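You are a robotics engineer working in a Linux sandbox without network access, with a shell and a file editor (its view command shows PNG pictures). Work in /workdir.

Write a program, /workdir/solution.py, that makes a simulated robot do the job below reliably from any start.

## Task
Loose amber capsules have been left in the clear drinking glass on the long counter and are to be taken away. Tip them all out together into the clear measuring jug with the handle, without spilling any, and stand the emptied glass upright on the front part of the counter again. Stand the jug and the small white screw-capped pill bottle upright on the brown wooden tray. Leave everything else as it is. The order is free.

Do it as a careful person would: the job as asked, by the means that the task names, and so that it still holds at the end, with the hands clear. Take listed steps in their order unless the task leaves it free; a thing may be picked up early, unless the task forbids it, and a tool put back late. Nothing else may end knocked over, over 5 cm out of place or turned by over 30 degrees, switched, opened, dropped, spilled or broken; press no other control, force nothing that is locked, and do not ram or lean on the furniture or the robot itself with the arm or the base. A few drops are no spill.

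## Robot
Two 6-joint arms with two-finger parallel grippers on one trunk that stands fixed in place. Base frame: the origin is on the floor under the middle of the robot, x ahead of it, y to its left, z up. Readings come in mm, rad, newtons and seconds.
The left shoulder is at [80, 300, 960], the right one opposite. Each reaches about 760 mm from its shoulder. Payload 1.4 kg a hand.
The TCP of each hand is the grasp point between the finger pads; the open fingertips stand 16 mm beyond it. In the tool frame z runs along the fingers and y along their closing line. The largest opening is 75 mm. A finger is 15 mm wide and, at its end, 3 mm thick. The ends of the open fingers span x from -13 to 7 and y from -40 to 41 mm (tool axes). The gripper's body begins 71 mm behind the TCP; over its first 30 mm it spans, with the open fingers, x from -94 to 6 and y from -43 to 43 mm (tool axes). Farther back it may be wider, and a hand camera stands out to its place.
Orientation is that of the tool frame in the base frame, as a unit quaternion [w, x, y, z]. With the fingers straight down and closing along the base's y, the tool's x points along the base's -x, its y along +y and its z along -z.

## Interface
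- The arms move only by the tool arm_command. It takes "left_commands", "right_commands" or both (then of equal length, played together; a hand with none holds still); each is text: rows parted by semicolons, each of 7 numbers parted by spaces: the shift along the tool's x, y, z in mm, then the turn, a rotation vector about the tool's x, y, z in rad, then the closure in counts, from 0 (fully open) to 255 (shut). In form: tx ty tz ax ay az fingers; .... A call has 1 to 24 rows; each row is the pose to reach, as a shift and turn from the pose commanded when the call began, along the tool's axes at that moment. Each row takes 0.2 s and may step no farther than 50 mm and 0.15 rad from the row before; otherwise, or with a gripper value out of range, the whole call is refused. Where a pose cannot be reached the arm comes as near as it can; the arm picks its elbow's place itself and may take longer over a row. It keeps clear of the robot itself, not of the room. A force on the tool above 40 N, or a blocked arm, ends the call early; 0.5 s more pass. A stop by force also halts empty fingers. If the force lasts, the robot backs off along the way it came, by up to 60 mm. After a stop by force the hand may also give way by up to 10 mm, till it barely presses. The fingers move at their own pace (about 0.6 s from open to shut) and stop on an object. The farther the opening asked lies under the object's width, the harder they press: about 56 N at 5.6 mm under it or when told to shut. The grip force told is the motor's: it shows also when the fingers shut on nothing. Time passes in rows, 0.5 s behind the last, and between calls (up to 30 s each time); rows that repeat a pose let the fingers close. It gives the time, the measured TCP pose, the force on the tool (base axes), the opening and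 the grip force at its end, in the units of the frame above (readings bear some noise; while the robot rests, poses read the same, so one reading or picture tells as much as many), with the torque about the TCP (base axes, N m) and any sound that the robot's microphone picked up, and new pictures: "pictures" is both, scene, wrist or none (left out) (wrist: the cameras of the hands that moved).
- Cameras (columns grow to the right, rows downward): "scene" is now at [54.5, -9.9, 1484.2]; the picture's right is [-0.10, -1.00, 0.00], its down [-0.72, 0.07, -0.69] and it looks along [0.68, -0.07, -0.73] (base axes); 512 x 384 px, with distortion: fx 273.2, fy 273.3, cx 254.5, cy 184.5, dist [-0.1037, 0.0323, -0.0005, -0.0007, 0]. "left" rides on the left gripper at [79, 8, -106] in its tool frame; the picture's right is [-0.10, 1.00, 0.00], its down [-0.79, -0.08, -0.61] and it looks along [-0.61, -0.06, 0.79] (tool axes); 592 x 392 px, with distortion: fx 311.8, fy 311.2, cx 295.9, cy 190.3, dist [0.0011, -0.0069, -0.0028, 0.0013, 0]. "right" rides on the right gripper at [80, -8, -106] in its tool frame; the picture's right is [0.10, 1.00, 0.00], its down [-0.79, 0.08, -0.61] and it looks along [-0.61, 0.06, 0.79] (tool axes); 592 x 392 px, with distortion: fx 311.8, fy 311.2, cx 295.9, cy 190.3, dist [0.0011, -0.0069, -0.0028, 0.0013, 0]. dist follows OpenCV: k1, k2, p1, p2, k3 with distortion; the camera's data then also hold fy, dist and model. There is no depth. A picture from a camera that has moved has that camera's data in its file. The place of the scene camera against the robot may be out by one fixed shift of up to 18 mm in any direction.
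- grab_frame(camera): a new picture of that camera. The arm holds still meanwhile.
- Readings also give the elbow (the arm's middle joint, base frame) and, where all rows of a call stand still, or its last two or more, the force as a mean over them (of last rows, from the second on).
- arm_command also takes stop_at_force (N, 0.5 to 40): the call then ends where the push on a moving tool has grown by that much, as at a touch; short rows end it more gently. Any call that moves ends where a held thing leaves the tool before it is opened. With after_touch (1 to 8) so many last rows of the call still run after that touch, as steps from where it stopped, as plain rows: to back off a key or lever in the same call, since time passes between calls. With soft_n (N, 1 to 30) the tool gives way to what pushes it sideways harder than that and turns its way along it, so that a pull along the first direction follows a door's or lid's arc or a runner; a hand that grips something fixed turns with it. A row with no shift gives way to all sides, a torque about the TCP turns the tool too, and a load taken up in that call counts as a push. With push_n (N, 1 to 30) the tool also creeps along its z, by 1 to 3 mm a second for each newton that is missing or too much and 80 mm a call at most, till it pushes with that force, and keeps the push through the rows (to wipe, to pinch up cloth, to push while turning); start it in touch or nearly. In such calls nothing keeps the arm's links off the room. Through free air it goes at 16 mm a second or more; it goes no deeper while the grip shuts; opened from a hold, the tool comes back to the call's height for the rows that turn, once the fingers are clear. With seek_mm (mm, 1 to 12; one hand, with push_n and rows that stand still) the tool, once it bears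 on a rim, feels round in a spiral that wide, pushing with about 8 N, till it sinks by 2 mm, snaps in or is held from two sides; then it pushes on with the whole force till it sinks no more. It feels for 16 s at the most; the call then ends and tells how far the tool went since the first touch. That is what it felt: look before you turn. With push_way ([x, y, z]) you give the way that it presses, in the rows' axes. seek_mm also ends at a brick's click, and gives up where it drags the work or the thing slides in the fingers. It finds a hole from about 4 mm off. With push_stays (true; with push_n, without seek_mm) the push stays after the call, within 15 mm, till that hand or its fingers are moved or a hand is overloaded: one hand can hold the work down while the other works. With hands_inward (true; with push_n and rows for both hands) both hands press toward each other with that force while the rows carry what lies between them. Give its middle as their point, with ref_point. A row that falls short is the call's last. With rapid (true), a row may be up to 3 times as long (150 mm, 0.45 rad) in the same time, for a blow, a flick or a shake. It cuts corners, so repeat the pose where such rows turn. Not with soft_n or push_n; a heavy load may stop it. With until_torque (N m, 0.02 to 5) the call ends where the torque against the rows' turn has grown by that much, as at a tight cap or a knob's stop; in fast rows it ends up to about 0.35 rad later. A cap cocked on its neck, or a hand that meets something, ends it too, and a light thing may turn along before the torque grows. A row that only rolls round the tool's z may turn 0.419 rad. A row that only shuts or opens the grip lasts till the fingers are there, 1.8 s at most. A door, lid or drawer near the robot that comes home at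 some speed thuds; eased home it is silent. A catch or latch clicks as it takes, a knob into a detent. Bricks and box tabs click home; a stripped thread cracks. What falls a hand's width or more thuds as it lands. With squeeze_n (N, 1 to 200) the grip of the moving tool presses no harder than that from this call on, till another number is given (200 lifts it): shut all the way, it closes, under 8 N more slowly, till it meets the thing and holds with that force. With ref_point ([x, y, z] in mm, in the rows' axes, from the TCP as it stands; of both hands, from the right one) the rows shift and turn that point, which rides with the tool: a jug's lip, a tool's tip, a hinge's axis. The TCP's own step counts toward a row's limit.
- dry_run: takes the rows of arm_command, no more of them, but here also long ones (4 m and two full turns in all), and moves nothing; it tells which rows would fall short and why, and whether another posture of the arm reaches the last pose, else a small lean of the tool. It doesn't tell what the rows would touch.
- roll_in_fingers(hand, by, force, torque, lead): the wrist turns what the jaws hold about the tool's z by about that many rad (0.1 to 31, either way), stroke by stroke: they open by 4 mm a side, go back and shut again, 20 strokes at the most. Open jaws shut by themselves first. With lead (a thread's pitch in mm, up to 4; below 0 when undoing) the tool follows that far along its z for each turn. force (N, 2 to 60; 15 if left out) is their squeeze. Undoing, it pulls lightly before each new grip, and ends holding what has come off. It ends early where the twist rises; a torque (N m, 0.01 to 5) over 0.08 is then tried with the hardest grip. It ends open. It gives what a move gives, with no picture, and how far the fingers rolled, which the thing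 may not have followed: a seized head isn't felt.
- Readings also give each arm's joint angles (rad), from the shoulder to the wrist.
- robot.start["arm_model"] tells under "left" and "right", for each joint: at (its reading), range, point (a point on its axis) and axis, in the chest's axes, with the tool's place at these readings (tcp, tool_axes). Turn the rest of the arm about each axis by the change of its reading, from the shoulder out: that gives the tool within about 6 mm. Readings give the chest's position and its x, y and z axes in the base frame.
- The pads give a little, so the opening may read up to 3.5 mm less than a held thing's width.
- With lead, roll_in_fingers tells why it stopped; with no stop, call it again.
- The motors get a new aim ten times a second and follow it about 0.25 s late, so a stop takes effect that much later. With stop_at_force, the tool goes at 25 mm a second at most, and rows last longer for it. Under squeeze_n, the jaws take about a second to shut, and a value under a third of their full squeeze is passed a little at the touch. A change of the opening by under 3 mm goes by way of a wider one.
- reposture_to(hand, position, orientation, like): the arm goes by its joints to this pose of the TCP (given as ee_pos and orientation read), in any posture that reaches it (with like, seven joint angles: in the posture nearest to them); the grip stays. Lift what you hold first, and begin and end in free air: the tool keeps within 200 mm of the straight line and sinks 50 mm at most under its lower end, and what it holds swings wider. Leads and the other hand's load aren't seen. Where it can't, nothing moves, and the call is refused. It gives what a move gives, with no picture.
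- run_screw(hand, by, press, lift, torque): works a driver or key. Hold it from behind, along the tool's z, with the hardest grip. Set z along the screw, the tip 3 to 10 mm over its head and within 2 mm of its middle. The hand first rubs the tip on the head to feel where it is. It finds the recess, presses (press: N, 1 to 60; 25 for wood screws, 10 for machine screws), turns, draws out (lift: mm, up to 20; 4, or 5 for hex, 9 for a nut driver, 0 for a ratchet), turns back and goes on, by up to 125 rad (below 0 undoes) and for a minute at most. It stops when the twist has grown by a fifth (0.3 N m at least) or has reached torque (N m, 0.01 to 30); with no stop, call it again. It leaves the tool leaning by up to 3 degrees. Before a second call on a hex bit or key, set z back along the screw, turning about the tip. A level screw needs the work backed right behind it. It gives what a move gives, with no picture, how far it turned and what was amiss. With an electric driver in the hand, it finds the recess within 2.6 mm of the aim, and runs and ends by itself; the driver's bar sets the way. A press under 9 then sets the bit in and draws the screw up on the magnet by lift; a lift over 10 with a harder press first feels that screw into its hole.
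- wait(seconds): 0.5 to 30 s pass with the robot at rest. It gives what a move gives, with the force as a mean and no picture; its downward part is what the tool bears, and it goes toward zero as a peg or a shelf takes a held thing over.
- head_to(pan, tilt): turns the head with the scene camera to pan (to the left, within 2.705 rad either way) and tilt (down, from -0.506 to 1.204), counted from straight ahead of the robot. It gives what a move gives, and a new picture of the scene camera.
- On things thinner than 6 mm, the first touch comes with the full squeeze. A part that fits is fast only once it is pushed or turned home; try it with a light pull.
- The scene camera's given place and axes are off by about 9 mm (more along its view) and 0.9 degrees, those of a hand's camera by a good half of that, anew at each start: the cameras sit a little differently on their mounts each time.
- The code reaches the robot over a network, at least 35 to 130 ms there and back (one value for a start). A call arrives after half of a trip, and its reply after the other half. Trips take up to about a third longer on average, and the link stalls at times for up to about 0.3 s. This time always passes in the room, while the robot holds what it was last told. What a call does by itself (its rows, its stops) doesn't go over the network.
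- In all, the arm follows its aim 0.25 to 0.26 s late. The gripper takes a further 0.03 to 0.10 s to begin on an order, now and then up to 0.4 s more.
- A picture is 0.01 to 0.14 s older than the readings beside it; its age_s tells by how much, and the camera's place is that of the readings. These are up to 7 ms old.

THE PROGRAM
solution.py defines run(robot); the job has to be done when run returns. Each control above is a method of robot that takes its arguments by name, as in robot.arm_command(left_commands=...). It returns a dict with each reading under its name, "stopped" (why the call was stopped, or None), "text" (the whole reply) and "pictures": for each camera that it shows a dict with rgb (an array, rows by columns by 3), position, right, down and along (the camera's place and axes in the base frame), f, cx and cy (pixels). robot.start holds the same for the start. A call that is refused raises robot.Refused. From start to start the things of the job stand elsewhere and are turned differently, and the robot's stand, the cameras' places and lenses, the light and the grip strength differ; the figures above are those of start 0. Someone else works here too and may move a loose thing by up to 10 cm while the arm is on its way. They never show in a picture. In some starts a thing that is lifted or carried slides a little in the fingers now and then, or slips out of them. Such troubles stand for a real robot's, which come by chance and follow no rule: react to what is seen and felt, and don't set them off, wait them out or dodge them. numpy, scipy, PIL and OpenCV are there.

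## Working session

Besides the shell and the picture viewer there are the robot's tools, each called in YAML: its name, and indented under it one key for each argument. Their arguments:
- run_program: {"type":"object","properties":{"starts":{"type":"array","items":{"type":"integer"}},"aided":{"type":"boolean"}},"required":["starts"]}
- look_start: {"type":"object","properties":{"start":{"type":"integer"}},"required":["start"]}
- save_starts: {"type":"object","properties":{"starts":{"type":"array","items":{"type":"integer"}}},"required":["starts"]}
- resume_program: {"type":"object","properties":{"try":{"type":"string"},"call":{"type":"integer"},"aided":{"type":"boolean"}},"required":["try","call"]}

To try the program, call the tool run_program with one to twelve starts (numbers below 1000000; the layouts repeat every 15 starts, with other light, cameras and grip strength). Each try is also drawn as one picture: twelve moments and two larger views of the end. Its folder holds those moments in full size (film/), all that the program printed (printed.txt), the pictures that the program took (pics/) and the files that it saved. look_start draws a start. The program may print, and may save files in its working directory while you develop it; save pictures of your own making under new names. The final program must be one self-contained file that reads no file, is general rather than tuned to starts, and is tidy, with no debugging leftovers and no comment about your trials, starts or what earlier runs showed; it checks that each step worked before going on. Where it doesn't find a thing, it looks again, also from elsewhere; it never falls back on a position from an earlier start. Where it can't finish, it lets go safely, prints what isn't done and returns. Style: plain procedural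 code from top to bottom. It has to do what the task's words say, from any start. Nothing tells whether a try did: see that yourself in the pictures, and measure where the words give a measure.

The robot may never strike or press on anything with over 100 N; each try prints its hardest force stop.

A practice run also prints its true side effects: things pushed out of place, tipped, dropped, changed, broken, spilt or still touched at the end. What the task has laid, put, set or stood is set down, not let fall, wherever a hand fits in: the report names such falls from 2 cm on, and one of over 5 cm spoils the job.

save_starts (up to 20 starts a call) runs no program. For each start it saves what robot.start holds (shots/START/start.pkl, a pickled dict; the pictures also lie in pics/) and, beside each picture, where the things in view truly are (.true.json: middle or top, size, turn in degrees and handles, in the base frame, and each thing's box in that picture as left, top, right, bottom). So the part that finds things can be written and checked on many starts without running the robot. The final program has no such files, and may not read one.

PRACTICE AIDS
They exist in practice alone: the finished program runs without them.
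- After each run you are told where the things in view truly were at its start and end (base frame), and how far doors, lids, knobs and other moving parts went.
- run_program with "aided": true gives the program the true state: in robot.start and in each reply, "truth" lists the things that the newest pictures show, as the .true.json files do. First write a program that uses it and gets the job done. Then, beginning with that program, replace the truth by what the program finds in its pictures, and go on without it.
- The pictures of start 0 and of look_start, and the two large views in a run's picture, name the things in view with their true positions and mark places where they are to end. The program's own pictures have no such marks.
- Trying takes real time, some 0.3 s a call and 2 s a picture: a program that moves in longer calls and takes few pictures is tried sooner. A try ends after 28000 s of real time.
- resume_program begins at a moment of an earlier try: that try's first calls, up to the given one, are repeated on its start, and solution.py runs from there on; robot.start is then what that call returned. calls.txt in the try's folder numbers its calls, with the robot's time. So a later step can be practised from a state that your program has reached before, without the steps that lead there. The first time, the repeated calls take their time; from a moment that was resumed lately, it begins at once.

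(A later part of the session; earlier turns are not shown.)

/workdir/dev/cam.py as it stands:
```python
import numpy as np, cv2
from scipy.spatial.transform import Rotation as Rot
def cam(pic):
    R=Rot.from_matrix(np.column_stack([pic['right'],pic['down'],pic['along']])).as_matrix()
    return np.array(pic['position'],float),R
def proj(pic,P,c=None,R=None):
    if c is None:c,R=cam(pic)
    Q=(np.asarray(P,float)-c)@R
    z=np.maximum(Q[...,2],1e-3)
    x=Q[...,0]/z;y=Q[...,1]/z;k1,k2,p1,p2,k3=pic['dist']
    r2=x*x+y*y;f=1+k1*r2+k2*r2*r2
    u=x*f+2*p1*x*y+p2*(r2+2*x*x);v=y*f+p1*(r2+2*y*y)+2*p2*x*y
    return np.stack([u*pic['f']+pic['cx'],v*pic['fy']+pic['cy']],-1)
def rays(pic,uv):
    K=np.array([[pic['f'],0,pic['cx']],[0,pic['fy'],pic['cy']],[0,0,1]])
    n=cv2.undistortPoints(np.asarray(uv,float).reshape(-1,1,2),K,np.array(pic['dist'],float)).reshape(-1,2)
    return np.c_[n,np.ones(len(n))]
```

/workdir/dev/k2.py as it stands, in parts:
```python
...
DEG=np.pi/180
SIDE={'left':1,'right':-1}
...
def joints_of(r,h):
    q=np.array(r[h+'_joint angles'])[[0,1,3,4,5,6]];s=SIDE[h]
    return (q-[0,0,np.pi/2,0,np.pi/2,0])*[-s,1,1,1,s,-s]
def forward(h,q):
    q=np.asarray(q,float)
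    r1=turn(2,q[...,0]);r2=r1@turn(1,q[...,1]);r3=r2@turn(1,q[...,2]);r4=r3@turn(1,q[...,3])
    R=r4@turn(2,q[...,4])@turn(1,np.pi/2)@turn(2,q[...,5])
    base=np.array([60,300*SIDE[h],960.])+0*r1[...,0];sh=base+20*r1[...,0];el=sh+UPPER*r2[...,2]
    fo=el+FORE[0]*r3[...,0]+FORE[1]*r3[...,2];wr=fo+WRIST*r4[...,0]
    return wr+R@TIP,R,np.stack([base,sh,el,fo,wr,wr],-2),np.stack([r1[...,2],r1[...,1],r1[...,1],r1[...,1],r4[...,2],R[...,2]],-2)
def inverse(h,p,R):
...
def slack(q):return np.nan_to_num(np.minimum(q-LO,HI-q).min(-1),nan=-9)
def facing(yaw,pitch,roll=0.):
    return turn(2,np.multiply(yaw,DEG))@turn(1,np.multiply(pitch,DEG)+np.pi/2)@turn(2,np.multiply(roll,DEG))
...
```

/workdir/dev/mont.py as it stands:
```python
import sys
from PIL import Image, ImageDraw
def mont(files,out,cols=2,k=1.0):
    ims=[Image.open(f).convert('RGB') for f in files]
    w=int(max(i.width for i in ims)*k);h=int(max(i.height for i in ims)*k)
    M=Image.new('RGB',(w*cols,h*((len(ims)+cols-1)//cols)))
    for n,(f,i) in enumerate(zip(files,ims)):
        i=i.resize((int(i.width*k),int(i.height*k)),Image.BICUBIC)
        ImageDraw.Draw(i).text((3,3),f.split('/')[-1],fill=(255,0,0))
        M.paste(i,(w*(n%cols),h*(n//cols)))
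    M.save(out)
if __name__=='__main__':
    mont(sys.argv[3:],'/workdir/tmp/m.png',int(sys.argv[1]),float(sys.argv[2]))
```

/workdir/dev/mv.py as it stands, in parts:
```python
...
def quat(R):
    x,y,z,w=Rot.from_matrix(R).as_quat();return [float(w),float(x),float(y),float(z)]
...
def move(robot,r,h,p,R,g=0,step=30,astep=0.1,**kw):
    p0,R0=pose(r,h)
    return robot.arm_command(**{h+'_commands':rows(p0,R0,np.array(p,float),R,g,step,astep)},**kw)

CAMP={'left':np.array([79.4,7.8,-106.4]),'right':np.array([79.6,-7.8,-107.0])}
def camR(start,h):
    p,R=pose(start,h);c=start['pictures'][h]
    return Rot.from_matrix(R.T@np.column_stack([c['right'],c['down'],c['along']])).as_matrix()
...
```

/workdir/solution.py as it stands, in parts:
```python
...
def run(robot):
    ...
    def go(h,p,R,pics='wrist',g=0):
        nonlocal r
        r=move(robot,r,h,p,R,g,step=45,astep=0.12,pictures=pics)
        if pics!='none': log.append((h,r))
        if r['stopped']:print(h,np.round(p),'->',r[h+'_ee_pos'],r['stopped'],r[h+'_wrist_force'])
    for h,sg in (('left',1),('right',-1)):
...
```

```bash
cd /workdir/dev; cat > t8.py <<'EOF'
from k2 import *
import pickle,cv2,sys
from mv import camR,CAMP
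from cam import proj
np.set_printoptions(precision=2,suppress=True,linewidth=170)
start,log=pickle.load(open('../runs/004_start9/log.pkl','rb'))
x,C,Rr,X=pickle.load(open('../tmp/cal9.pkl','rb'));X=X[(X[:,0]>620)&(X[:,0]<1100)&(X[:,2]>850)]+[50,-50,0]
g=np.median([r['pictures']['left']['rgb'].mean(2) for h,r in log if h=='left'],0);free=cv2.dilate((g<85).astype(np.uint8),np.ones((9,9)))==0
pic=start['pictures']['left'];Rc=camR(start,'left')
rng=np.random.default_rng(0)
Q=np.round(rng.uniform([-60,-45,-60,20,-70,-100],[30,45,40,82,70,100],(150000,6))/5)*5*DEG
p,R,pts,ax=forward('left',Q)
G=np.array([[0,45,16],[0,-45,16],[-94,62,-65],[-94,-62,-65],[0,62,-65],[0,-62,-65],[100,0,-112],[-44,0,-200]])
W=np.einsum('nij,kj->nki',R,G)+p[:,None]
ok=(W[...,2].min(1)>1060)&(W[...,1].min(1)>30)&(W[...,1].max(1)<600)&(W[...,0].min(1)>150)&(W[...,0].max(1)<640)&(slack(Q)>0.09)
c=p+R@CAMP['left'];RC=R@Rc;ok&=(RC[:,2,2]<-0.25)&(RC[:,0,2]>0.3)
idx=np.where(ok)[0][:7000];print(len(idx))
gx,gy=np.meshgrid(np.arange(400,681,40),np.arange(-160,561,40));cells=np.c_[gx.ravel(),gy.ravel()]
def vis(i,P):
    uv=proj(pic,P,c[i],RC[i]);k=(uv[:,0]>8)&(uv[:,0]<584)&(uv[:,1]>8)&(uv[:,1]<384)&((P-c[i])@RC[i][:,2]>50)
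    u=np.clip(uv,0,[591,391]).astype(int);return k&free[u[:,1],u[:,0]]
cov=[];nf=[];A=[]
def skew(v):return np.array([[0,-v[2],v[1]],[v[2],0,-v[0]],[-v[1],v[0],0]])
for i in idx:
    v=sum(vis(i,np.c_[cells,0*cells[:,0]+z]).astype(float) for z in (850,880,920,960))/4
    cov.append(v**2*np.clip(450/np.linalg.norm(np.c_[cells,0*cells[:,0]+900]-c[i],axis=1),0,1)**2);nf.append(vis(i,X).mean())
    a=np.zeros((6,19));a[:3,:6]=np.cross(ax[i],c[i]-pts[i]).T;a[3:,:6]=ax[i].T;a[:3,6:9]=R[i];a[3:,9:12]=R[i]
    a[:,12:]=np.block([[np.eye(3),-skew(c[i]-[850,0,900]),(c[i]-[850,0,900])[:,None]],[np.zeros((3,3)),np.eye(3),np.zeros((3,1))]])
    A.append(a)
cov=np.array(cov);nf=np.array(nf);A=np.array(A)
sig=np.r_[np.array([.3,.4,.4,2.5,1.5,2])*DEG,.7,.7,.7,[.4*DEG]*3,[30]*3,[.1]*3,.05]
w=np.array([1/1.]*3+[1/(.13*DEG)]*3);I=np.einsum('nki,k,nkj->nij',A,w**2,A)*np.clip(nf/0.5,0,1)[:,None,None]**3
T=[]
for pp,yaw,pit in (([540,200,900],-10,35),([550,400,940],10,40),([500,-150,950],-45,30),([540,50,1050],-80,30)):
    q=inverse('left',np.array(pp,float),facing(yaw,pit));p_,R_,pt_,ax_=forward('left',np.nan_to_num(q))
    t=np.zeros((6,19));t[:3,:6]=np.cross(ax_,p_-pt_).T;t[3:,:6]=130*ax_.T
    t[:3,12:]=np.c_[np.eye(3),-skew(p_-[850,0,900]),p_-[850,0,900]];t[3:,15:18]=130*np.eye(3);T.append(t)
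T=np.vstack(T)
def cost(sel,cand):
    S=np.linalg.inv(np.diag(sig**-2.)+I[sel].sum(0)+I[cand]);e=np.sqrt(np.einsum('ki,nij,kj->n',T,S,T)/4)
    cv=np.exp(-1.0*(cov[sel].sum(0)+cov[cand])).mean(1)
    return e+6*cv,e,cv
cand=np.where(nf>0.33)[0];print(len(cand))
best=None
for rep in range(4):
    sel=list(rng.choice(cand,6))
    for it in range(18):
        sel.pop(0);t,e,cv=cost(sel,cand);k=t.argmin();sel.append(cand[k])
    print(t[k],e[k],cv[k])
    if best is None or t[k]<best[0]:best=(t[k],list(sel))
sel=best[1]
for s in sel:print(Q[idx[s]]/DEG,c[idx[s]],RC[idx[s]][:,2],round(nf[s],2))
print(cov[sel].sum(0).reshape(gx.shape).T[::-1,::-1].round(1))
EOF
timeout 560 python3 t8.py
```

```text
6731
4331
2.4398954857392496 1.9589135255639791 0.08016366002921173
2.4516118985518025 1.9182498445676461 0.08889367566402606
2.4371512375635995 1.9364694527200024 0.08344696414059953
2.4516118985518043 1.9182498445676481 0.08889367566402606
[ -5. -25. -15.  70.  20. 100.] [ 220.39  419.89 1383.33] [ 0.71 -0.35 -0.62] 0.62
[-10.  25. -20.  45. -60. -90.] [ 407.63  123.38 1234.9 ] [ 0.57 -0.48 -0.67] 0.51
[-50.   0.   5.  55.  65.  85.] [ 308.96  169.03 1271.94] [ 0.63 -0.04 -0.77] 0.57
[ 20. -15.  -0.  80. -15.  15.] [ 171.26  364.57 1158.09] [ 0.91 -0.11 -0.4 ] 0.69
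[ 25.  20. -30.  80. -40. 100.] [ 432.45  532.77 1134.43] [ 0.33 -0.9  -0.27] 0.65
[-30.  -0. -10.  80.  15. -30.] [ 211.59  169.1  1150.48] [ 0.89  0.01 -0.46] 0.54
[[1.3 1.4 1.2 2.  2.  1.9 2.  3.  3.4 3.3 2.8 2.8 3.  2.8 2.6 2.5 2.6 2.4 2.2]
 [1.5 1.6 1.6 1.9 2.5 2.3 2.2 3.3 3.7 3.7 3.1 3.4 4.2 3.3 3.2 3.1 2.8 2.6 2.3]
 [1.6 2.  2.  2.1 2.8 3.  2.6 3.7 3.9 3.5 3.6 3.7 4.1 3.2 4.1 3.5 3.1 2.6 2.4]
 [1.5 2.2 2.6 2.6 3.2 3.3 3.6 3.5 3.5 3.6 4.  3.8 3.4 3.2 3.4 3.  2.4 2.5 2.4]
 [1.6 2.1 2.9 2.9 3.5 3.6 4.2 3.7 3.1 3.2 4.  3.8 3.3 3.8 3.3 2.1 2.9 2.4 1.9]
 [1.5 2.1 2.6 3.5 3.7 3.9 4.2 4.4 4.  3.  3.4 3.4 3.1 3.3 3.1 3.  2.5 2.  1.1]
 [1.7 1.7 2.8 3.6 3.8 4.  4.7 4.4 4.  3.  3.  4.1 4.4 4.2 3.3 2.3 2.  1.3 1. ]
 [1.3 1.9 1.3 2.  3.1 3.6 4.3 4.3 3.6 2.6 3.  2.9 3.  3.3 2.5 2.1 1.4 1.1 1. ]]
```

```bash
cd /workdir/dev; cat > wrap.py <<'EOF'


# ---- development harness ----
_run = run
def run(robot):
    import pickle, threading, os, sys, traceback, time
    log = []
    class Rec:
        start = robot.start
        Refused = robot.Refused
        def __getattr__(self, name):
            def call(**kw):
                r = getattr(robot, name)(**kw)
                log.append((name, kw, r))
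                return r
            return call
    def dump():
        pickle.dump((robot.start, log, globals().get('TRACE')), open('log.pkl', 'wb'))
    def bark():
        print('WATCHDOG'); sys.stdout.flush(); dump(); os._exit(3)
    t = threading.Timer(1300, bark); t.daemon = True; t.start()
    t0 = time.time()
    try:
        _run(Rec())
    finally:
        t.cancel(); dump(); print('real %.0f s, cpu %.0f s' % (time.time() - t0, time.process_time()))
EOF
cat > exp1.py <<'EOF'
import sys
sys.path.insert(0,'/workdir/dev')
from k2 import *
from mv import pose,quat
TRACE=[]
SURVEY=np.array([[20,-15,0,80,-15,15],[-30,0,-10,80,15,-30],[-10,25,-20,45,-60,-90],[-50,0,5,55,65,85],[-5,-25,-15,70,20,100],[25,20,-30,80,-40,100]])*DEG
MIRROR=np.array([-1,1,1,1,-1,-1])
def run(robot):
    r=robot.start;aim={}
    robot.arm_command(**{h+'_commands':';'.join(f'0 0 {-25*k} 0 0 0 0' for k in range(1,5)) for h in SIDE})
    for h in SIDE:
        q=np.array([0,-15,5,80,0,0])*DEG;p,R=forward(h,q)[:2]
        r=robot.reposture_to(hand=h,position=[float(v) for v in p],orientation=quat(R));aim[h]=q
        print(h,(joints_of(r,h)-q)/DEG,r['time_s'])
    def go(t,g=0,pics='none',hold=1):
        n=max(max(np.abs(t[h]-aim[h]).max()/0.07,np.linalg.norm(forward(h,t[h])[0]-forward(h,aim[h])[0])/22) for h in t);n=int(n)+1
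        s=np.r_[np.arange(1,n+1)/n,[1]*hold]
        Q={h:aim[h]+s[:,None]*(t[h]-aim[h]) for h in t}
        for k in range(0,len(s),18):
            kw={}
            for h in t:
                p0,R0=forward(h,aim[h])[:2];p,R=forward(h,Q[h][k:k+18])[:2]
                rows=np.c_[(p-p0)@R0,Rotation.from_matrix(R0.T@R).as_rotvec()]
                kw[h+'_commands']=';'.join(' '.join(f'{v:.4f}' for v in w)+f' {g}' for w in rows);aim[h]=Q[h][k:k+18][-1]
            r=robot.arm_command(**kw,pictures=pics if k+18>=len(s) else 'none')
            if r['stopped']:print(r['stopped'])
        for h in t:TRACE.append((h,aim[h],joints_of(r,h),r[h+'_wrist_force'],r[h+'_opening'],r['time_s']))
    for q in SURVEY:go({'left':q,'right':q*MIRROR},pics='wrist')
    q=np.array([0,-15,5,70,0,0])*DEG
    go({'left':q,'right':q})
    for g in (0,60,120,180,255,0):go({'left':q,'right':q},g=g,hold=4,pics='wrist' if g==180 else 'none')
    q=inverse('left',np.array([560,250,1120.]),facing(-5,35))
    go({'left':q,'right':q*MIRROR})
    for j in range(6):
        for d in (1,1.25,1.5,1.25,1,.75,.5,.25,0,-.5):
            e=np.zeros(6);e[j]=d*DEG*(1 if j<3 else 3);go({'left':q+e,'right':(q+e)*MIRROR},hold=0)
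EOF
cat exp1.py wrap.py > ../solution.py; python3 - <<'EOF'
from exp1 import *
G=np.array([[0,45,16],[0,-45,16],[-94,62,-65],[-94,-62,-65],[0,62,-65],[0,-62,-65],[100,0,-112],[-44,0,-200]])
L=[np.array([0,-15,5,80,0,0])*DEG,*SURVEY,np.array([0,-15,5,70,0,0])*DEG]
print(forward('left',L[0])[0])
for a,b in zip(L,L[1:]):
    p,R,_,_=forward('left',a+np.linspace(0,1,30)[:,None]*(b-a));W=np.einsum('nij,kj->nki',R,G)+p[:,None];print(W.min((0,1)).round(),W.max((0,1)).round())
EOF
```

```text
[ 283.37174605  300.         1075.77966377]
[ 150.  238. 1061.] [ 350.  424. 1299.]
[ 150.  105. 1070.] [ 394.  424. 1299.]
[ 191.   21. 1048.] [ 577.  256. 1287.]
[ 229.    2. 1011.] [ 577.  256. 1285.]
[ 153.   37. 1089.] [ 443.  439. 1386.]
[ 153.  256. 1066.] [ 525.  551. 1386.]
[ 182.  237. 1066.] [ 525.  551. 1288.]
```

```bash
cd /workdir/dev; python3 - <<'EOF'
from exp1 import *
import itertools
G=np.array([[0,45,16],[0,-45,16],[-94,62,-65],[-94,-62,-65],[0,62,-65],[0,-62,-65],[100,0,-112],[-44,0,-200]])
L=[*SURVEY,np.array([0,-15,5,80,0,0])*DEG]
def seg(a,b):
    p,R,_,_=forward('left',a+np.linspace(0,1,30)[:,None]*(b-a));W=np.einsum('nij,kj->nki',R,G)+p[:,None];return W[...,2].min(),W[...,1].min(),abs(b-a).max()
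D={(i,j):seg(L[i],L[j]) for i in range(7) for j in range(7)}
out=[]
for p in itertools.permutations(range(6)):
    o=(6,*p,6);d=np.array([D[a,b] for a,b in zip(o,o[1:])])
    if d[:,0].min()>1045 and d[:,1].min()>15:out.append((d[:,2].sum(),p,d[:,0].min(),d[:,1].min()))
print(sorted(out)[:6])
EOF
```

```text
[(np.float64(8.464846872172497), (1, 2, 0, 5, 4, 3), np.float64(1046.5065488445584), np.float64(20.599132168289156)), (np.float64(8.464846872172497), (3, 4, 5, 0, 2, 1), np.float64(1046.5065488445584), np.float64(20.59913216828915)), (np.float64(8.552113334772214), (2, 1, 0, 5, 4, 3), np.float64(1046.5065488445584), np.float64(20.59913216828915)), (np.float64(8.552113334772214), (2, 1, 3, 4, 5, 0), np.float64(1048.3306886639655), np.float64(20.59913216828915)), (np.float64(8.552113334772214), (3, 4, 5, 0, 1, 2), np.float64(1046.5065488445584), np.float64(20.599132168289156)), (np.float64(8.552113334772216), (0, 5, 4, 3, 1, 2), np.float64(1048.3306886639655), np.float64(20.599132168289156))]
```

```bash
cd /workdir/dev; python3 - <<'EOF'
s=open('exp1.py').read()
s=s.replace("MIRROR=np","SURVEY=SURVEY[[0,5,4,3,1,2]]\nMIRROR=np")
open('exp1.py','w').write(s)
EOF
cat exp1.py wrap.py > ../solution.py
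```

```text
(no output)
```

run_program:
  starts: [0,2,12,13]

```text
start 0: the program ran to its end; ended at 97 s after 81 calls; force stops 0; side effects: none; picture: runs/005_start0/film.png
truly, at the start (base frame, mm): tooth glass middle [540.0, 190.0, 910.0], turned -90.0 degrees; measuring jug middle [557.0, 21.0, 932.0], turned -107.0 degrees; counter front top [540.0, 90.0, 860.0], turned -90.0 degrees; wooden tray middle [503.0, -324.0, 877.0], turned -80.0 degrees; pill bottle middle [452.0, 252.0, 908.0], turned -124.0 degrees; lid middle [452.0, 252.0, 950.0], turned -124.0 degrees; hairbrush middle [711.0, 320.0, 880.0], turned -85.0 degrees; right counter door middle [440.0, -315.0, 477.0], turned to 0.0 degrees (shut 0.0, open 100.0); face cloth middle [740.0, -367.0, 871.0]; counter top drawer middle [650.0, 90.0, 698.0], slid to 0.0 (shut 0.0, open 430.0)
truly, at the end (base frame, mm): tooth glass middle [540.0, 190.0, 910.0], turned -90.0 degrees; measuring jug middle [557.0, 21.0, 932.0], turned -107.0 degrees; counter front top [540.0, 90.0, 860.0], turned -90.0 degrees; wooden tray middle [503.0, -324.0, 877.0], turned -80.0 degrees; pill bottle middle [452.0, 252.0, 908.0], turned -124.0 degrees; lid middle [452.0, 252.0, 950.0], turned -124.0 degrees; hairbrush middle [711.0, 320.0, 880.0], turned -85.0 degrees; face cloth middle [740.0, -367.0, 871.0]; comb middle [815.0, 210.0, 862.0], turned -98.0 degrees; toothbrush middle [805.0, -195.0, 868.0], turned -84.0 degrees; sponge middle [750.0, -30.0, 876.0]; hair dryer switch middle [839.0, 486.0, 907.0], slid to -0.0 (shut 0.0, open 14.0); bar of soap middle [890.0, -230.0, 875.0], turned -102.0 degrees; nail brush middle [880.0, -375.0, 877.0], turned -65.0 degrees;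 lid middle [875.0, 30.0, 908.0], turned -90.0 degrees; toothpaste tube middle [840.0, -515.0, 942.0], turned -70.0 degrees
truly, parts that move: right counter door turns from 0 (shut) to 100 (open) degrees: 0 at the start, 0 to 0 on the way, 0 at the end; counter top drawer slides from 0 (shut) to 430 (open) mm: 0 at the start, 0 to 0 on the way, 0 at the end; hair dryer switch slides from 0 (shut) to 14 (open) mm: -0 at the start, -0 to -0 on the way, -0 at the end
left [ 0.2864789  -0.12608579  0.28288133 -0.18697914  0.18355695  0.11459156] 2.4
right [-0.17188734 -0.41256469  0.39747289 -0.58804959  0.10292194 -0.17188734] 3.4
real 142 s, cpu 2 s

start 2: the program ran to its end; ended at 100 s after 81 calls; force stops 0; side effects: none; picture: runs/005_start2/film.png
truly, at the start (base frame, mm): tooth glass middle [591.0, 209.0, 910.0], turned -105.0 degrees; measuring jug middle [618.0, 65.0, 932.0], turned -18.0 degrees; counter front top [590.0, 90.0, 860.0], turned -90.0 degrees; wooden tray middle [588.0, -234.0, 877.0], turned -91.0 degrees; pill bottle middle [621.0, 325.0, 908.0], turned 65.0 degrees; lid middle [621.0, 325.0, 950.0], turned 65.0 degrees; hairbrush middle [761.0, 320.0, 880.0], turned -85.0 degrees; face cloth middle [790.0, -367.0, 871.0]; counter top drawer middle [700.0, 90.0, 698.0], slid to 0.0 (shut 0.0, open 430.0); right counter door middle [490.0, -315.0, 477.0], turned to 0.0 degrees (shut 0.0, open 100.0)
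truly, at the end (base frame, mm): tooth glass middle [591.0, 209.0, 910.0], turned -105.0 degrees; measuring jug middle [618.0, 65.0, 932.0], turned -18.0 degrees; counter front top [590.0, 90.0, 860.0], turned -90.0 degrees; wooden tray middle [588.0, -234.0, 877.0], turned -91.0 degrees; pill bottle middle [621.0, 325.0, 908.0], turned 65.0 degrees; lid middle [621.0, 325.0, 950.0], turned 65.0 degrees; hairbrush middle [761.0, 320.0, 880.0], turned -85.0 degrees; face cloth middle [790.0, -367.0, 871.0]; toothbrush middle [855.0, -195.0, 868.0], turned -84.0 degrees; sponge middle [800.0, -30.0, 876.0]; comb middle [865.0, 210.0, 862.0], turned -98.0 degrees; bar of soap middle [940.0, -230.0, 875.0], turned -102.0 degrees
truly, parts that move: counter top drawer slides from 0 (shut) to 430 (open) mm: 0 at the start, 0 to 0 on the way, 0 at the end; right counter door turns from 0 (shut) to 100 (open) degrees: 0 at the start, 0 to 0 on the way, 0 at the end; hair dryer switch slides from 0 (shut) to 14 (open) mm: -0 at the start, -0 to -0 on the way, -0 at the end
left [-0.          0.10309733 -0.40466802 -0.07238758  0.18355695 -0.        ] 2.7
right [ 0.          0.21768889 -0.17548491  0.09949976 -0.29814851  0.        ] 3.9
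real 145 s, cpu 2 s

start 12: the program ran to its end; ended at 97 s after 81 calls; force stops 0; side effects: none; picture: runs/005_start12/film.png
truly, at the start (base frame, mm): tooth glass middle [529.0, 98.0, 910.0], turned 166.0 degrees; measuring jug middle [530.0, -68.0, 932.0], turned -97.0 degrees; counter front top [540.0, 40.0, 860.0], turned -90.0 degrees; wooden tray middle [530.0, -369.0, 877.0], turned 89.0 degrees; pill bottle middle [513.0, 402.0, 908.0], turned -178.0 degrees; lid middle [513.0, 402.0, 950.0], turned -178.0 degrees; hairbrush middle [711.0, 270.0, 880.0], turned -85.0 degrees; face cloth middle [740.0, -417.0, 871.0]; counter top drawer middle [650.0, 40.0, 698.0], slid to 0.0 (shut 0.0, open 430.0); toothbrush middle [805.0, -245.0, 868.0], turned -84.0 degrees; right counter door middle [440.0, -365.0, 477.0], turned to 0.0 degrees (shut 0.0, open 100.0); sponge middle [750.0, -80.0, 876.0]; left counter door middle [440.0, 445.0, 477.0], turned to 0.0 degrees (shut 0.0, open 100.0); comb middle [815.0, 160.0, 862.0], turned -98.0 degrees
truly, at the end (base frame, mm): tooth glass middle [529.0, 98.0, 910.0], turned 166.0 degrees; measuring jug middle [530.0, -68.0, 932.0], turned -97.0 degrees; counter front top [540.0, 40.0, 860.0], turned -90.0 degrees; wooden tray middle [530.0, -369.0, 877.0], turned 89.0 degrees; pill bottle middle [513.0, 402.0, 908.0], turned -178.0 degrees; lid middle [513.0, 402.0, 950.0], turned -178.0 degrees; hairbrush middle [711.0, 270.0, 880.0], turned -85.0 degrees; face cloth middle [740.0, -417.0, 871.0]; sponge middle [750.0, -80.0, 876.0]; toothbrush middle [805.0, -245.0, 868.0], turned -84.0 degrees; comb middle [815.0, 160.0, 862.0], turned -98.0 degrees; bar of soap middle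 [890.0, -280.0, 875.0], turned -102.0 degrees; nail brush middle [880.0, -425.0, 877.0], turned -65.0 degrees; hair dryer middle [868.0, 392.0, 885.0], turned -90.0 degrees; lid middle [875.0, -20.0, 908.0], turned -90.0 degrees; soap dish middle [915.0, -140.0, 872.0], turned -86.0 degrees
truly, parts that move: counter top drawer slides from 0 (shut) to 430 (open) mm: 0 at the start, 0 to 0 on the way, 0 at the end; right counter door turns from 0 (shut) to 100 (open) degrees: 0 at the start, 0 to 0 on the way, 0 at the end; left counter door turns from 0 (shut) to 100 (open) degrees: 0 at the start, 0 to 0 on the way, 0 at the end; hair dryer switch slides from 0 (shut) to 14 (open) mm: -0 at the start, -0 to -0 on the way, -0 at the end
left [-0.11459156 -0.01149423 -0.17548491  0.38597866  0.29814851 -0.17188734] 2.6
right [-0.11459156  0.10309733 -0.57655536  0.38597866  0.10292194 -0.11459156] 3.8
real 150 s, cpu 2 s

start 13: the program ran to its end; ended at 98 s after 81 calls; force stops 0; side effects: none; picture: runs/005_start13/film.png
truly, at the start (base frame, mm): tooth glass middle [563.0, 240.0, 910.0], turned 102.0 degrees; measuring jug middle [521.0, 77.0, 932.0], turned 112.0 degrees; wooden tray middle [483.0, -282.0, 877.0], turned -100.0 degrees; pill bottle middle [557.0, 404.0, 908.0], turned -12.0 degrees; lid middle [557.0, 404.0, 950.0], turned -12.0 degrees; hairbrush middle [711.0, 370.0, 880.0], turned -85.0 degrees; counter top drawer middle [650.0, 140.0, 698.0], slid to 0.0 (shut 0.0, open 430.0); comb middle [815.0, 260.0, 862.0], turned -98.0 degrees; right counter door middle [440.0, -265.0, 477.0], turned to 0.0 degrees (shut 0.0, open 100.0); face cloth middle [740.0, -317.0, 871.0]
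truly, at the end (base frame, mm): tooth glass middle [563.0, 240.0, 910.0], turned 102.0 degrees; measuring jug middle [521.0, 77.0, 932.0], turned 112.0 degrees; counter front top [540.0, 140.0, 860.0], turned -90.0 degrees; wooden tray middle [483.0, -282.0, 877.0], turned -100.0 degrees; pill bottle middle [557.0, 404.0, 908.0], turned -12.0 degrees; lid middle [557.0, 404.0, 950.0], turned -12.0 degrees; hairbrush middle [711.0, 370.0, 880.0], turned -85.0 degrees; face cloth middle [740.0, -317.0, 871.0]; comb middle [815.0, 260.0, 862.0], turned -98.0 degrees; toothbrush middle [805.0, -145.0, 868.0], turned -84.0 degrees; sponge middle [750.0, 20.0, 876.0]; nail brush middle [880.0, -325.0, 877.0], turned -65.0 degrees; toothpaste tube middle [840.0, -465.0, 942.0], turned -70.0 degrees; lid middle [875.0, 80.0, 908.0], turned -90.0 degrees; bar of soap middle [890.0, -180.0, 875.0], turned -102.0 degrees; body butter jar middle [875.0, 80.0, 885.0], turned -90.0 degrees
truly, parts that move: counter top drawer slides from 0 (shut) to 430 (open) mm: 0 at the start, 0 to 0 on the way, 0 at the end; right counter door turns from 0 (shut) to 100 (open) degrees: 0 at the start, 0 to 0 on the way, 0 at the end; hair dryer switch slides from 0 (shut) to 14 (open) mm: -0 at the start, -0 to -0 on the way, -0 at the end
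left [ 0.17188734 -0.01149423 -0.17548491  0.09949976 -0.2175135   0.17188734] 2.6
right [ 0.         -0.18338157  0.11099399 -0.3015707  -0.29814851  0.        ] 3.6
real 146 s, cpu 2 s
```

```bash
cd /workdir; python3 dev/mont.py 4 0.75 $(ls runs/005_start2/pics/*.png | grep -v 000_); cd dev; python3 - <<'EOF'
import pickle,numpy as np
np.set_printoptions(precision=2,suppress=True,linewidth=170)
D=np.pi/180
for s in (0,2):
    st,log,T=pickle.load(open(f'../runs/005_start{s}/log.pkl','rb'))
    for h in ('left','right'):
        t=[x for x in T if x[0]==h]
        if s==0 and h=='left':
            for x in t[:14]:print(h,(x[2]-x[1])/D,x[3],x[4],x[5])
        for j in range(6):
            u=t[14+10*j:24+10*j];print(s,h,j,np.array([(x[2]-x[1])[j]/D for x in u]))
EOF
```

```text
left [-0.52  0.1   0.53  0.1   0.92 -0.27] [-1.2, -2.5, -3.2] 74.8 5.2
left [-0.42 -0.52  0.5  -0.19  0.71 -0.31] [-4.1, -3.9, -3.3] 74.8 10.9
left [ 0.3  -0.1   0.17  0.19 -0.39 -0.31] [0.3, 0.7, 3.2] 74.8 14.7
left [ 3.42 -2.29 -1.38  0.81 -3.8   1.4 ] [0.9, 3.0, -0.2] 74.8 17.8
left [ 4.27 -0.52 -1.91  1.47 -3.41  2.5 ] [-1.9, 0.3, -2.0] 74.8 24.9
left [ 2.72  0.21 -1.7   1.98 -2.61  0.1 ] [-6.4, -0.6, -3.6] 74.8 30.1
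left [ 4.98  2.11 -2.98  2.19 -4.57  2.12] [3.5, 0.6, 4.4] 74.8 36.1
left [ 4.98  1.99 -2.93  2.19 -4.51  2.12] [2.0, 0.8, 2.0] 74.8 37.6
left [ 4.98  1.88 -2.93  2.19 -4.29  2.12] [3.0, -0.4, 2.6] 57.0 39.4
left [ 5.21  1.88 -2.93  2.19 -4.4   2.12] [1.9, -0.4, 1.9] 40.3 41.2
left [ 5.1   1.88 -2.93  2.19 -4.23  2.12] [2.2, -0.2, 1.0] 22.0 43.0
left [ 5.1   1.88 -2.93  2.19 -4.23  2.12] [2.7, 0.1, 2.1] 0.0 44.8
left [ 5.1   1.88 -2.93  2.19 -4.23  2.12] [2.1, 0.4, 2.3] 75.2 46.9
left [ 3.91  0.53 -1.86  2.43 -3.94 -0.28] [-5.0, 0.5, -3.2] 75.2 50.1
0 left 0 [3.31 3.29 3.21 3.34 3.59 3.67 3.81 3.77 3.73 3.72]
0 left 1 [0.45 0.6  0.47 0.72 0.97 1.22 1.47 1.6  1.85 2.06]
0 left 2 [-2.17 -2.42 -2.67 -2.42 -2.29 -2.15 -2.3  -2.11 -1.86 -2.28]
0 left 3 [2.01 1.66 2.   2.46 3.04 2.59 2.59 2.77 2.43 2.33]
0 left 4 [-3.96 -3.97 -4.03 -3.28 -3.22 -3.39 -3.04 -3.32 -3.03 -3.25]
0 left 5 [-1.16 -1.11 -1.17 -0.71 -0.47 -0.35 -0.4  -0.34 -0.45 -0.78]
0 right 0 [-1.19 -1.28 -1.2  -1.34 -1.53 -1.67 -1.69 -1.65 -1.73 -1.6 ]
0 right 1 [-0.24 -0.32 -0.34 -0.09  0.16  0.41  0.55  0.8   1.05  1.26]
0 right 2 [-0.51 -0.65 -0.78 -0.76 -0.68 -0.66 -0.76 -0.62 -0.66 -0.67]
0 right 3 [0.41 0.17 0.34 0.97 1.32 1.67 1.45 1.45 1.11 0.84]
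0 right 4 [2.13 2.02 1.63 1.22 1.56 1.09 1.32 0.91 0.96 1.07]
0 right 5 [ 0.76  0.65  0.6   0.25 -0.1   0.12  0.    0.05 -0.01 -0.02]
2 left 0 [3.31 3.34 3.44 3.57 3.59 3.79 3.81 3.77 3.79 3.83]
2 left 1 [0.45 0.31 0.75 1.   1.25 1.5  1.75 1.72 1.97 1.95]
2 left 2 [-2.17 -2.02 -2.16 -1.91 -2.   -1.92 -2.19 -1.94 -1.86 -1.71]
2 left 3 [1.5  1.66 1.43 2.06 2.7  2.99 2.71 2.54 2.43 2.73]
2 left 4 [-3.62 -3.97 -3.75 -3.51 -3.33 -2.99 -3.15 -2.92 -3.14 -3.36]
2 left 5 [-1.16 -1.11 -1.05 -0.71 -0.47 -0.64 -0.4  -0.51 -0.57 -0.5 ]
2 right 0 [-1.59 -1.68 -1.6  -1.68 -1.7  -1.78 -1.92 -1.88 -1.73 -1.89]
2 right 1 [ 0.16 -0.2   0.35  0.6   0.68  0.93  1.18  1.43  1.34  1.43]
2 right 2 [-1.09 -1.34 -1.47 -1.22 -0.97 -0.84 -0.99 -0.85 -1.17 -0.67]
2 right 3 [0.64 0.97 0.63 1.15 1.61 1.44 1.62 1.85 1.34 1.64]
2 right 4 [2.25 2.31 2.14 1.62 1.27 1.5  1.32 1.37 1.54 1.36]
2 right 5 [0.99 0.71 0.77 0.53 0.19 0.01 0.4  0.34 0.05 0.27]
```

View /workdir/tmp/m.png

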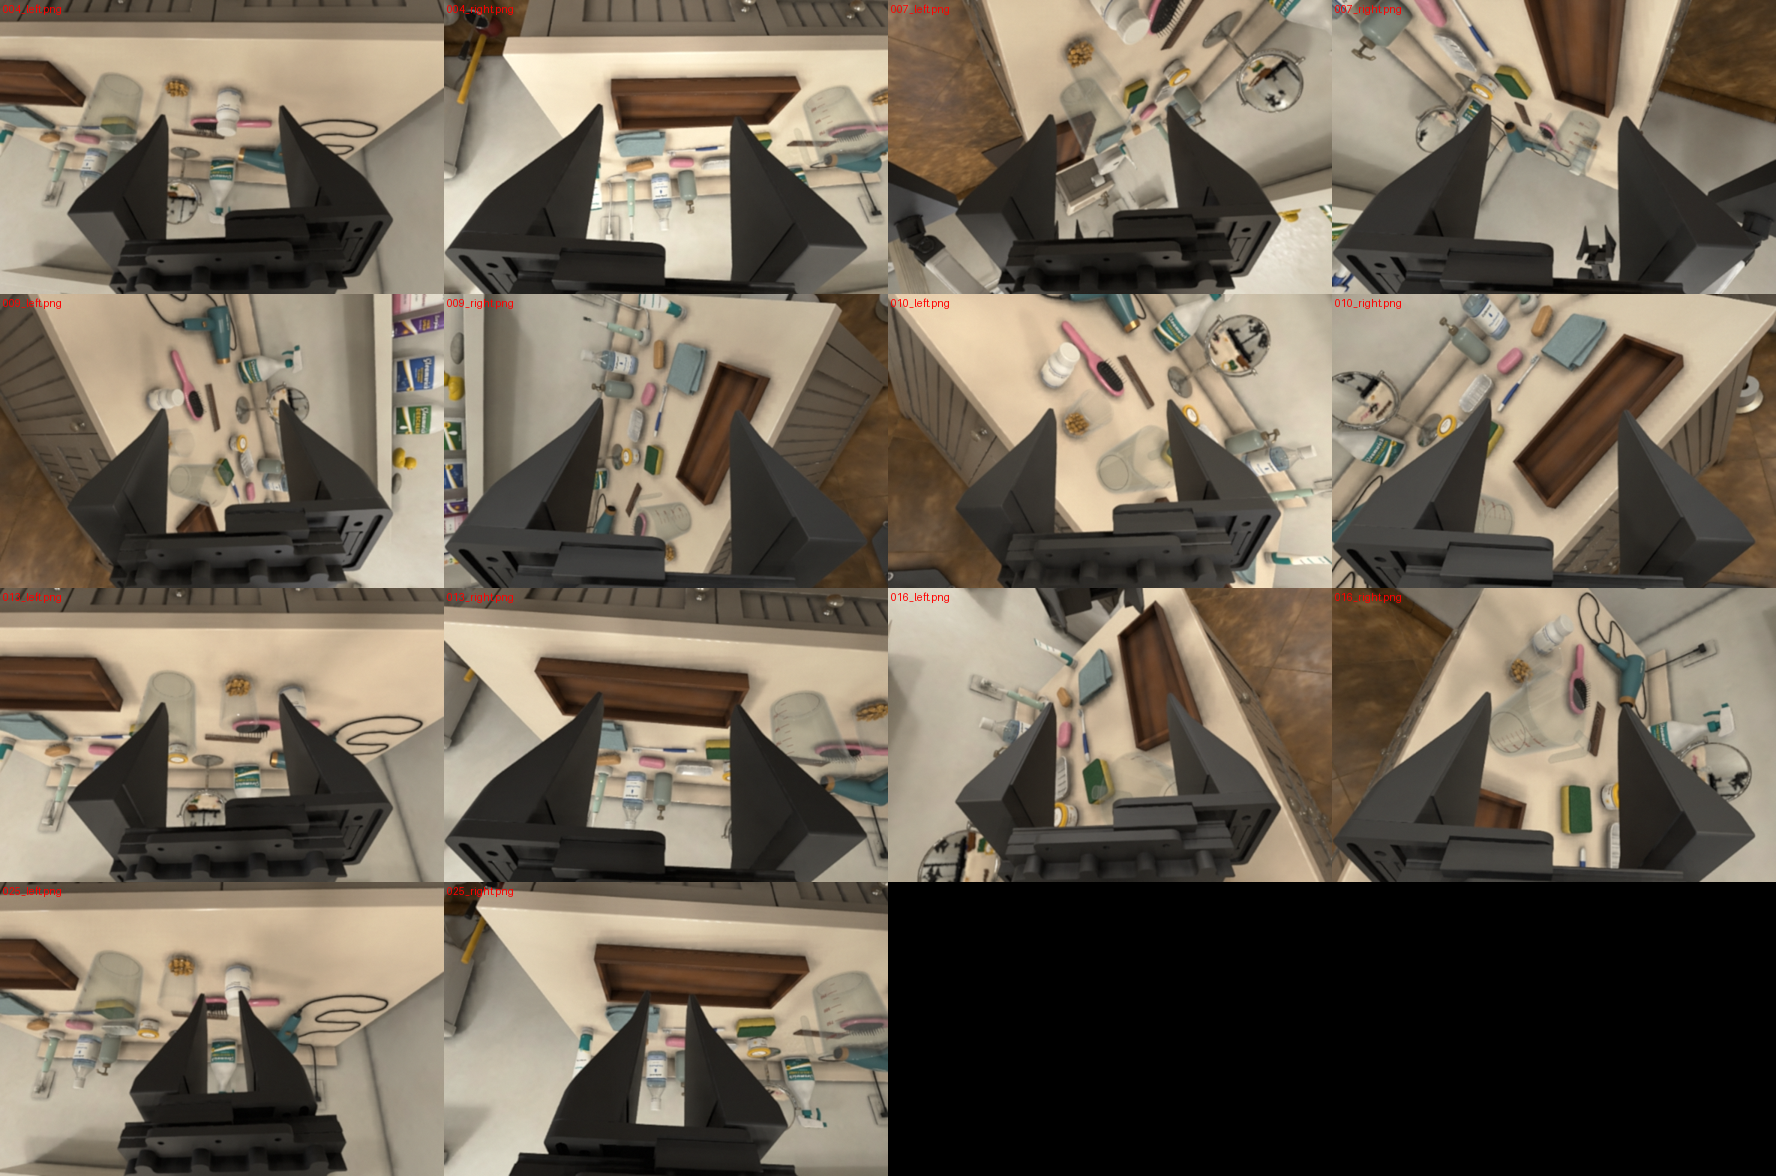

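```bash
cd /workdir/dev; python3 - <<'EOF'
import pickle,numpy as np
st,log,T=pickle.load(open(f'../runs/005_start0/log.pkl','rb'))
base=set(k for k in log[0][2])
print(base)
for i,(n,kw,r) in enumerate(log[:16]):
    ex=[l for l in r['text'].split('\n') if not any(l.startswith(k) for k in ('left_','right_','chest','head','time'))]
    print(i,n,len(kw.get('left_commands','').split(';')),r['time_s'],r['left_ee_pos'],r['right_ee_pos'],ex,[k for k in r if k not in base])
EOF
```

```text
{"right joints allow a turn about the tool's z of", 'left_opening', 'left_wrist_force', 'right_orientation', 'right_ee_pos', 'left_moment', 'chest axes', 'left_elbow', 'head pan, tilt', 'right_wrist_force', 'right_joint angles', 'text', 'right_elbow', 'left_grasp_force', 'left_orientation', 'chest position', 'left_ee_pos', 'left_joint angles', 'right_moment', 'stopped', 'right_opening', 'time_s', "left joints allow a turn about the tool's z of", 'right_grasp_force', 'pictures'}
0 arm_command 4 1.4 [305.1, 303.6, 980.5] [304.7, -302.7, 981.1] ["left joints allow a turn about the tool's z of: [2.094, -2.094]", "right joints allow a turn about the tool's z of: [2.094, -2.094]"] []
1 reposture_to 1 2.4 [283.4, 301.9, 1074.7] [304.8, -302.0, 981.3] [] []
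2 reposture_to 1 3.4 [283.4, 301.9, 1074.4] [284.0, -300.8, 1075.8] [] []
3 arm_command 6 5.2 [290.4, 350.0, 1100.0] [289.9, -351.3, 1100.6] ["left joints allow a turn about the tool's z of: [1.92, -2.443]", "right joints allow a turn about the tool's z of: [2.443, -1.92]"] []
4 arm_command 18 9.3 [439.6, 402.3, 1100.9] [440.9, -402.9, 1100.5] ["left joints allow a turn about the tool's z of: [0.524, -3.665]", "right joints allow a turn about the tool's z of: [3.665, -0.524]"] []
5 arm_command 5 10.9 [476.7, 412.1, 1097.4] [475.7, -411.9, 1096.3] ["left joints allow a turn about the tool's z of: [0.175, -0.698]", "right joints allow a turn about the tool's z of: [0.698, -0.175]"] []
6 arm_command 16 14.7 [315.1, 376.2, 1299.7] [316.8, -375.4, 1301.1] ["left joints allow a turn about the tool's z of: [0.175, -4.014]", "right joints allow a turn about the tool's z of: [4.014, -0.175]"] []
7 arm_command 13 17.8 [398.6, 185.0, 1179.3] [396.7, -174.0, 1175.2] ['left hand out of reach, approached as far as the arm can: row 12 (row 12: the arm would meet the other arm; short by 21.0 mm and 0.052 rad)', 'right hand out of reach, approached as far as the arm can: row 12 (row 12: the arm would meet the other arm; short by 9.0 mm and 0.017 rad)', "left joints allow a turn about the tool's z of: [0.524, -3.665]", "right joints allow a turn about the tool's z of: [0.0, -0.524]"] ['left hand out of reach, approached as far as the arm can', 'right hand out of reach, approached as far as the arm can']
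8 arm_command 18 21.9 [366.0, 209.7, 1103.6] [363.2, -201.2, 1097.8] ["left joints allow a turn about the tool's z of: [1.745, -2.443]", "right joints allow a turn about the tool's z of: [2.443, -1.92]"] []
9 arm_command 12 24.9 [330.7, 184.9, 1096.2] [329.4, -175.9, 1088.2] ["left joints allow a turn about the tool's z of: [2.618, -1.571]", "right joints allow a turn about the tool's z of: [1.571, -2.793]"] []
10 arm_command 18 29.1 [479.6, 71.8, 1155.6] [474.0, -60.8, 1145.1] ["left joints allow a turn about the tool's z of: [3.665, -0.524]", "right joints allow a turn about the tool's z of: [0.524, -3.665]"] []
11 arm_command 2 30.1 [486.4, 76.4, 1158.2] [480.7, -64.9, 1151.7] ["left joints allow a turn about the tool's z of: [3.665, -0.349]", "right joints allow a turn about the tool's z of: [0.349, -3.665]"] []
12 arm_command 18 34.3 [377.5, 247.4, 1098.6] [377.5, -239.7, 1094.4] ["left joints allow a turn about the tool's z of: [2.443, -1.745]", "right joints allow a turn about the tool's z of: [1.745, -2.443]"] []
13 arm_command 6 36.1 [326.9, 311.7, 1091.1] [326.0, -304.9, 1088.9] ["left joints allow a turn about the tool's z of: [2.094, -2.269]", "right joints allow a turn about the tool's z of: [2.269, -2.094]"] []
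14 arm_command 5 37.6 [326.1, 311.9, 1091.2] [326.0, -305.1, 1088.9] ["left joints allow a turn about the tool's z of: [2.094, -2.269]", "right joints allow a turn about the tool's z of: [2.269, -2.094]"] ['left_mean force', 'right_mean force']
15 arm_command 5 39.4 [326.0, 312.1, 1091.2] [325.5, -305.1, 1088.7] ["left joints allow a turn about the tool's z of: [2.094, -2.269]", "right joints allow a turn about the tool's z of: [2.269, -2.094]"] ['left_mean force', 'right_mean force']
```

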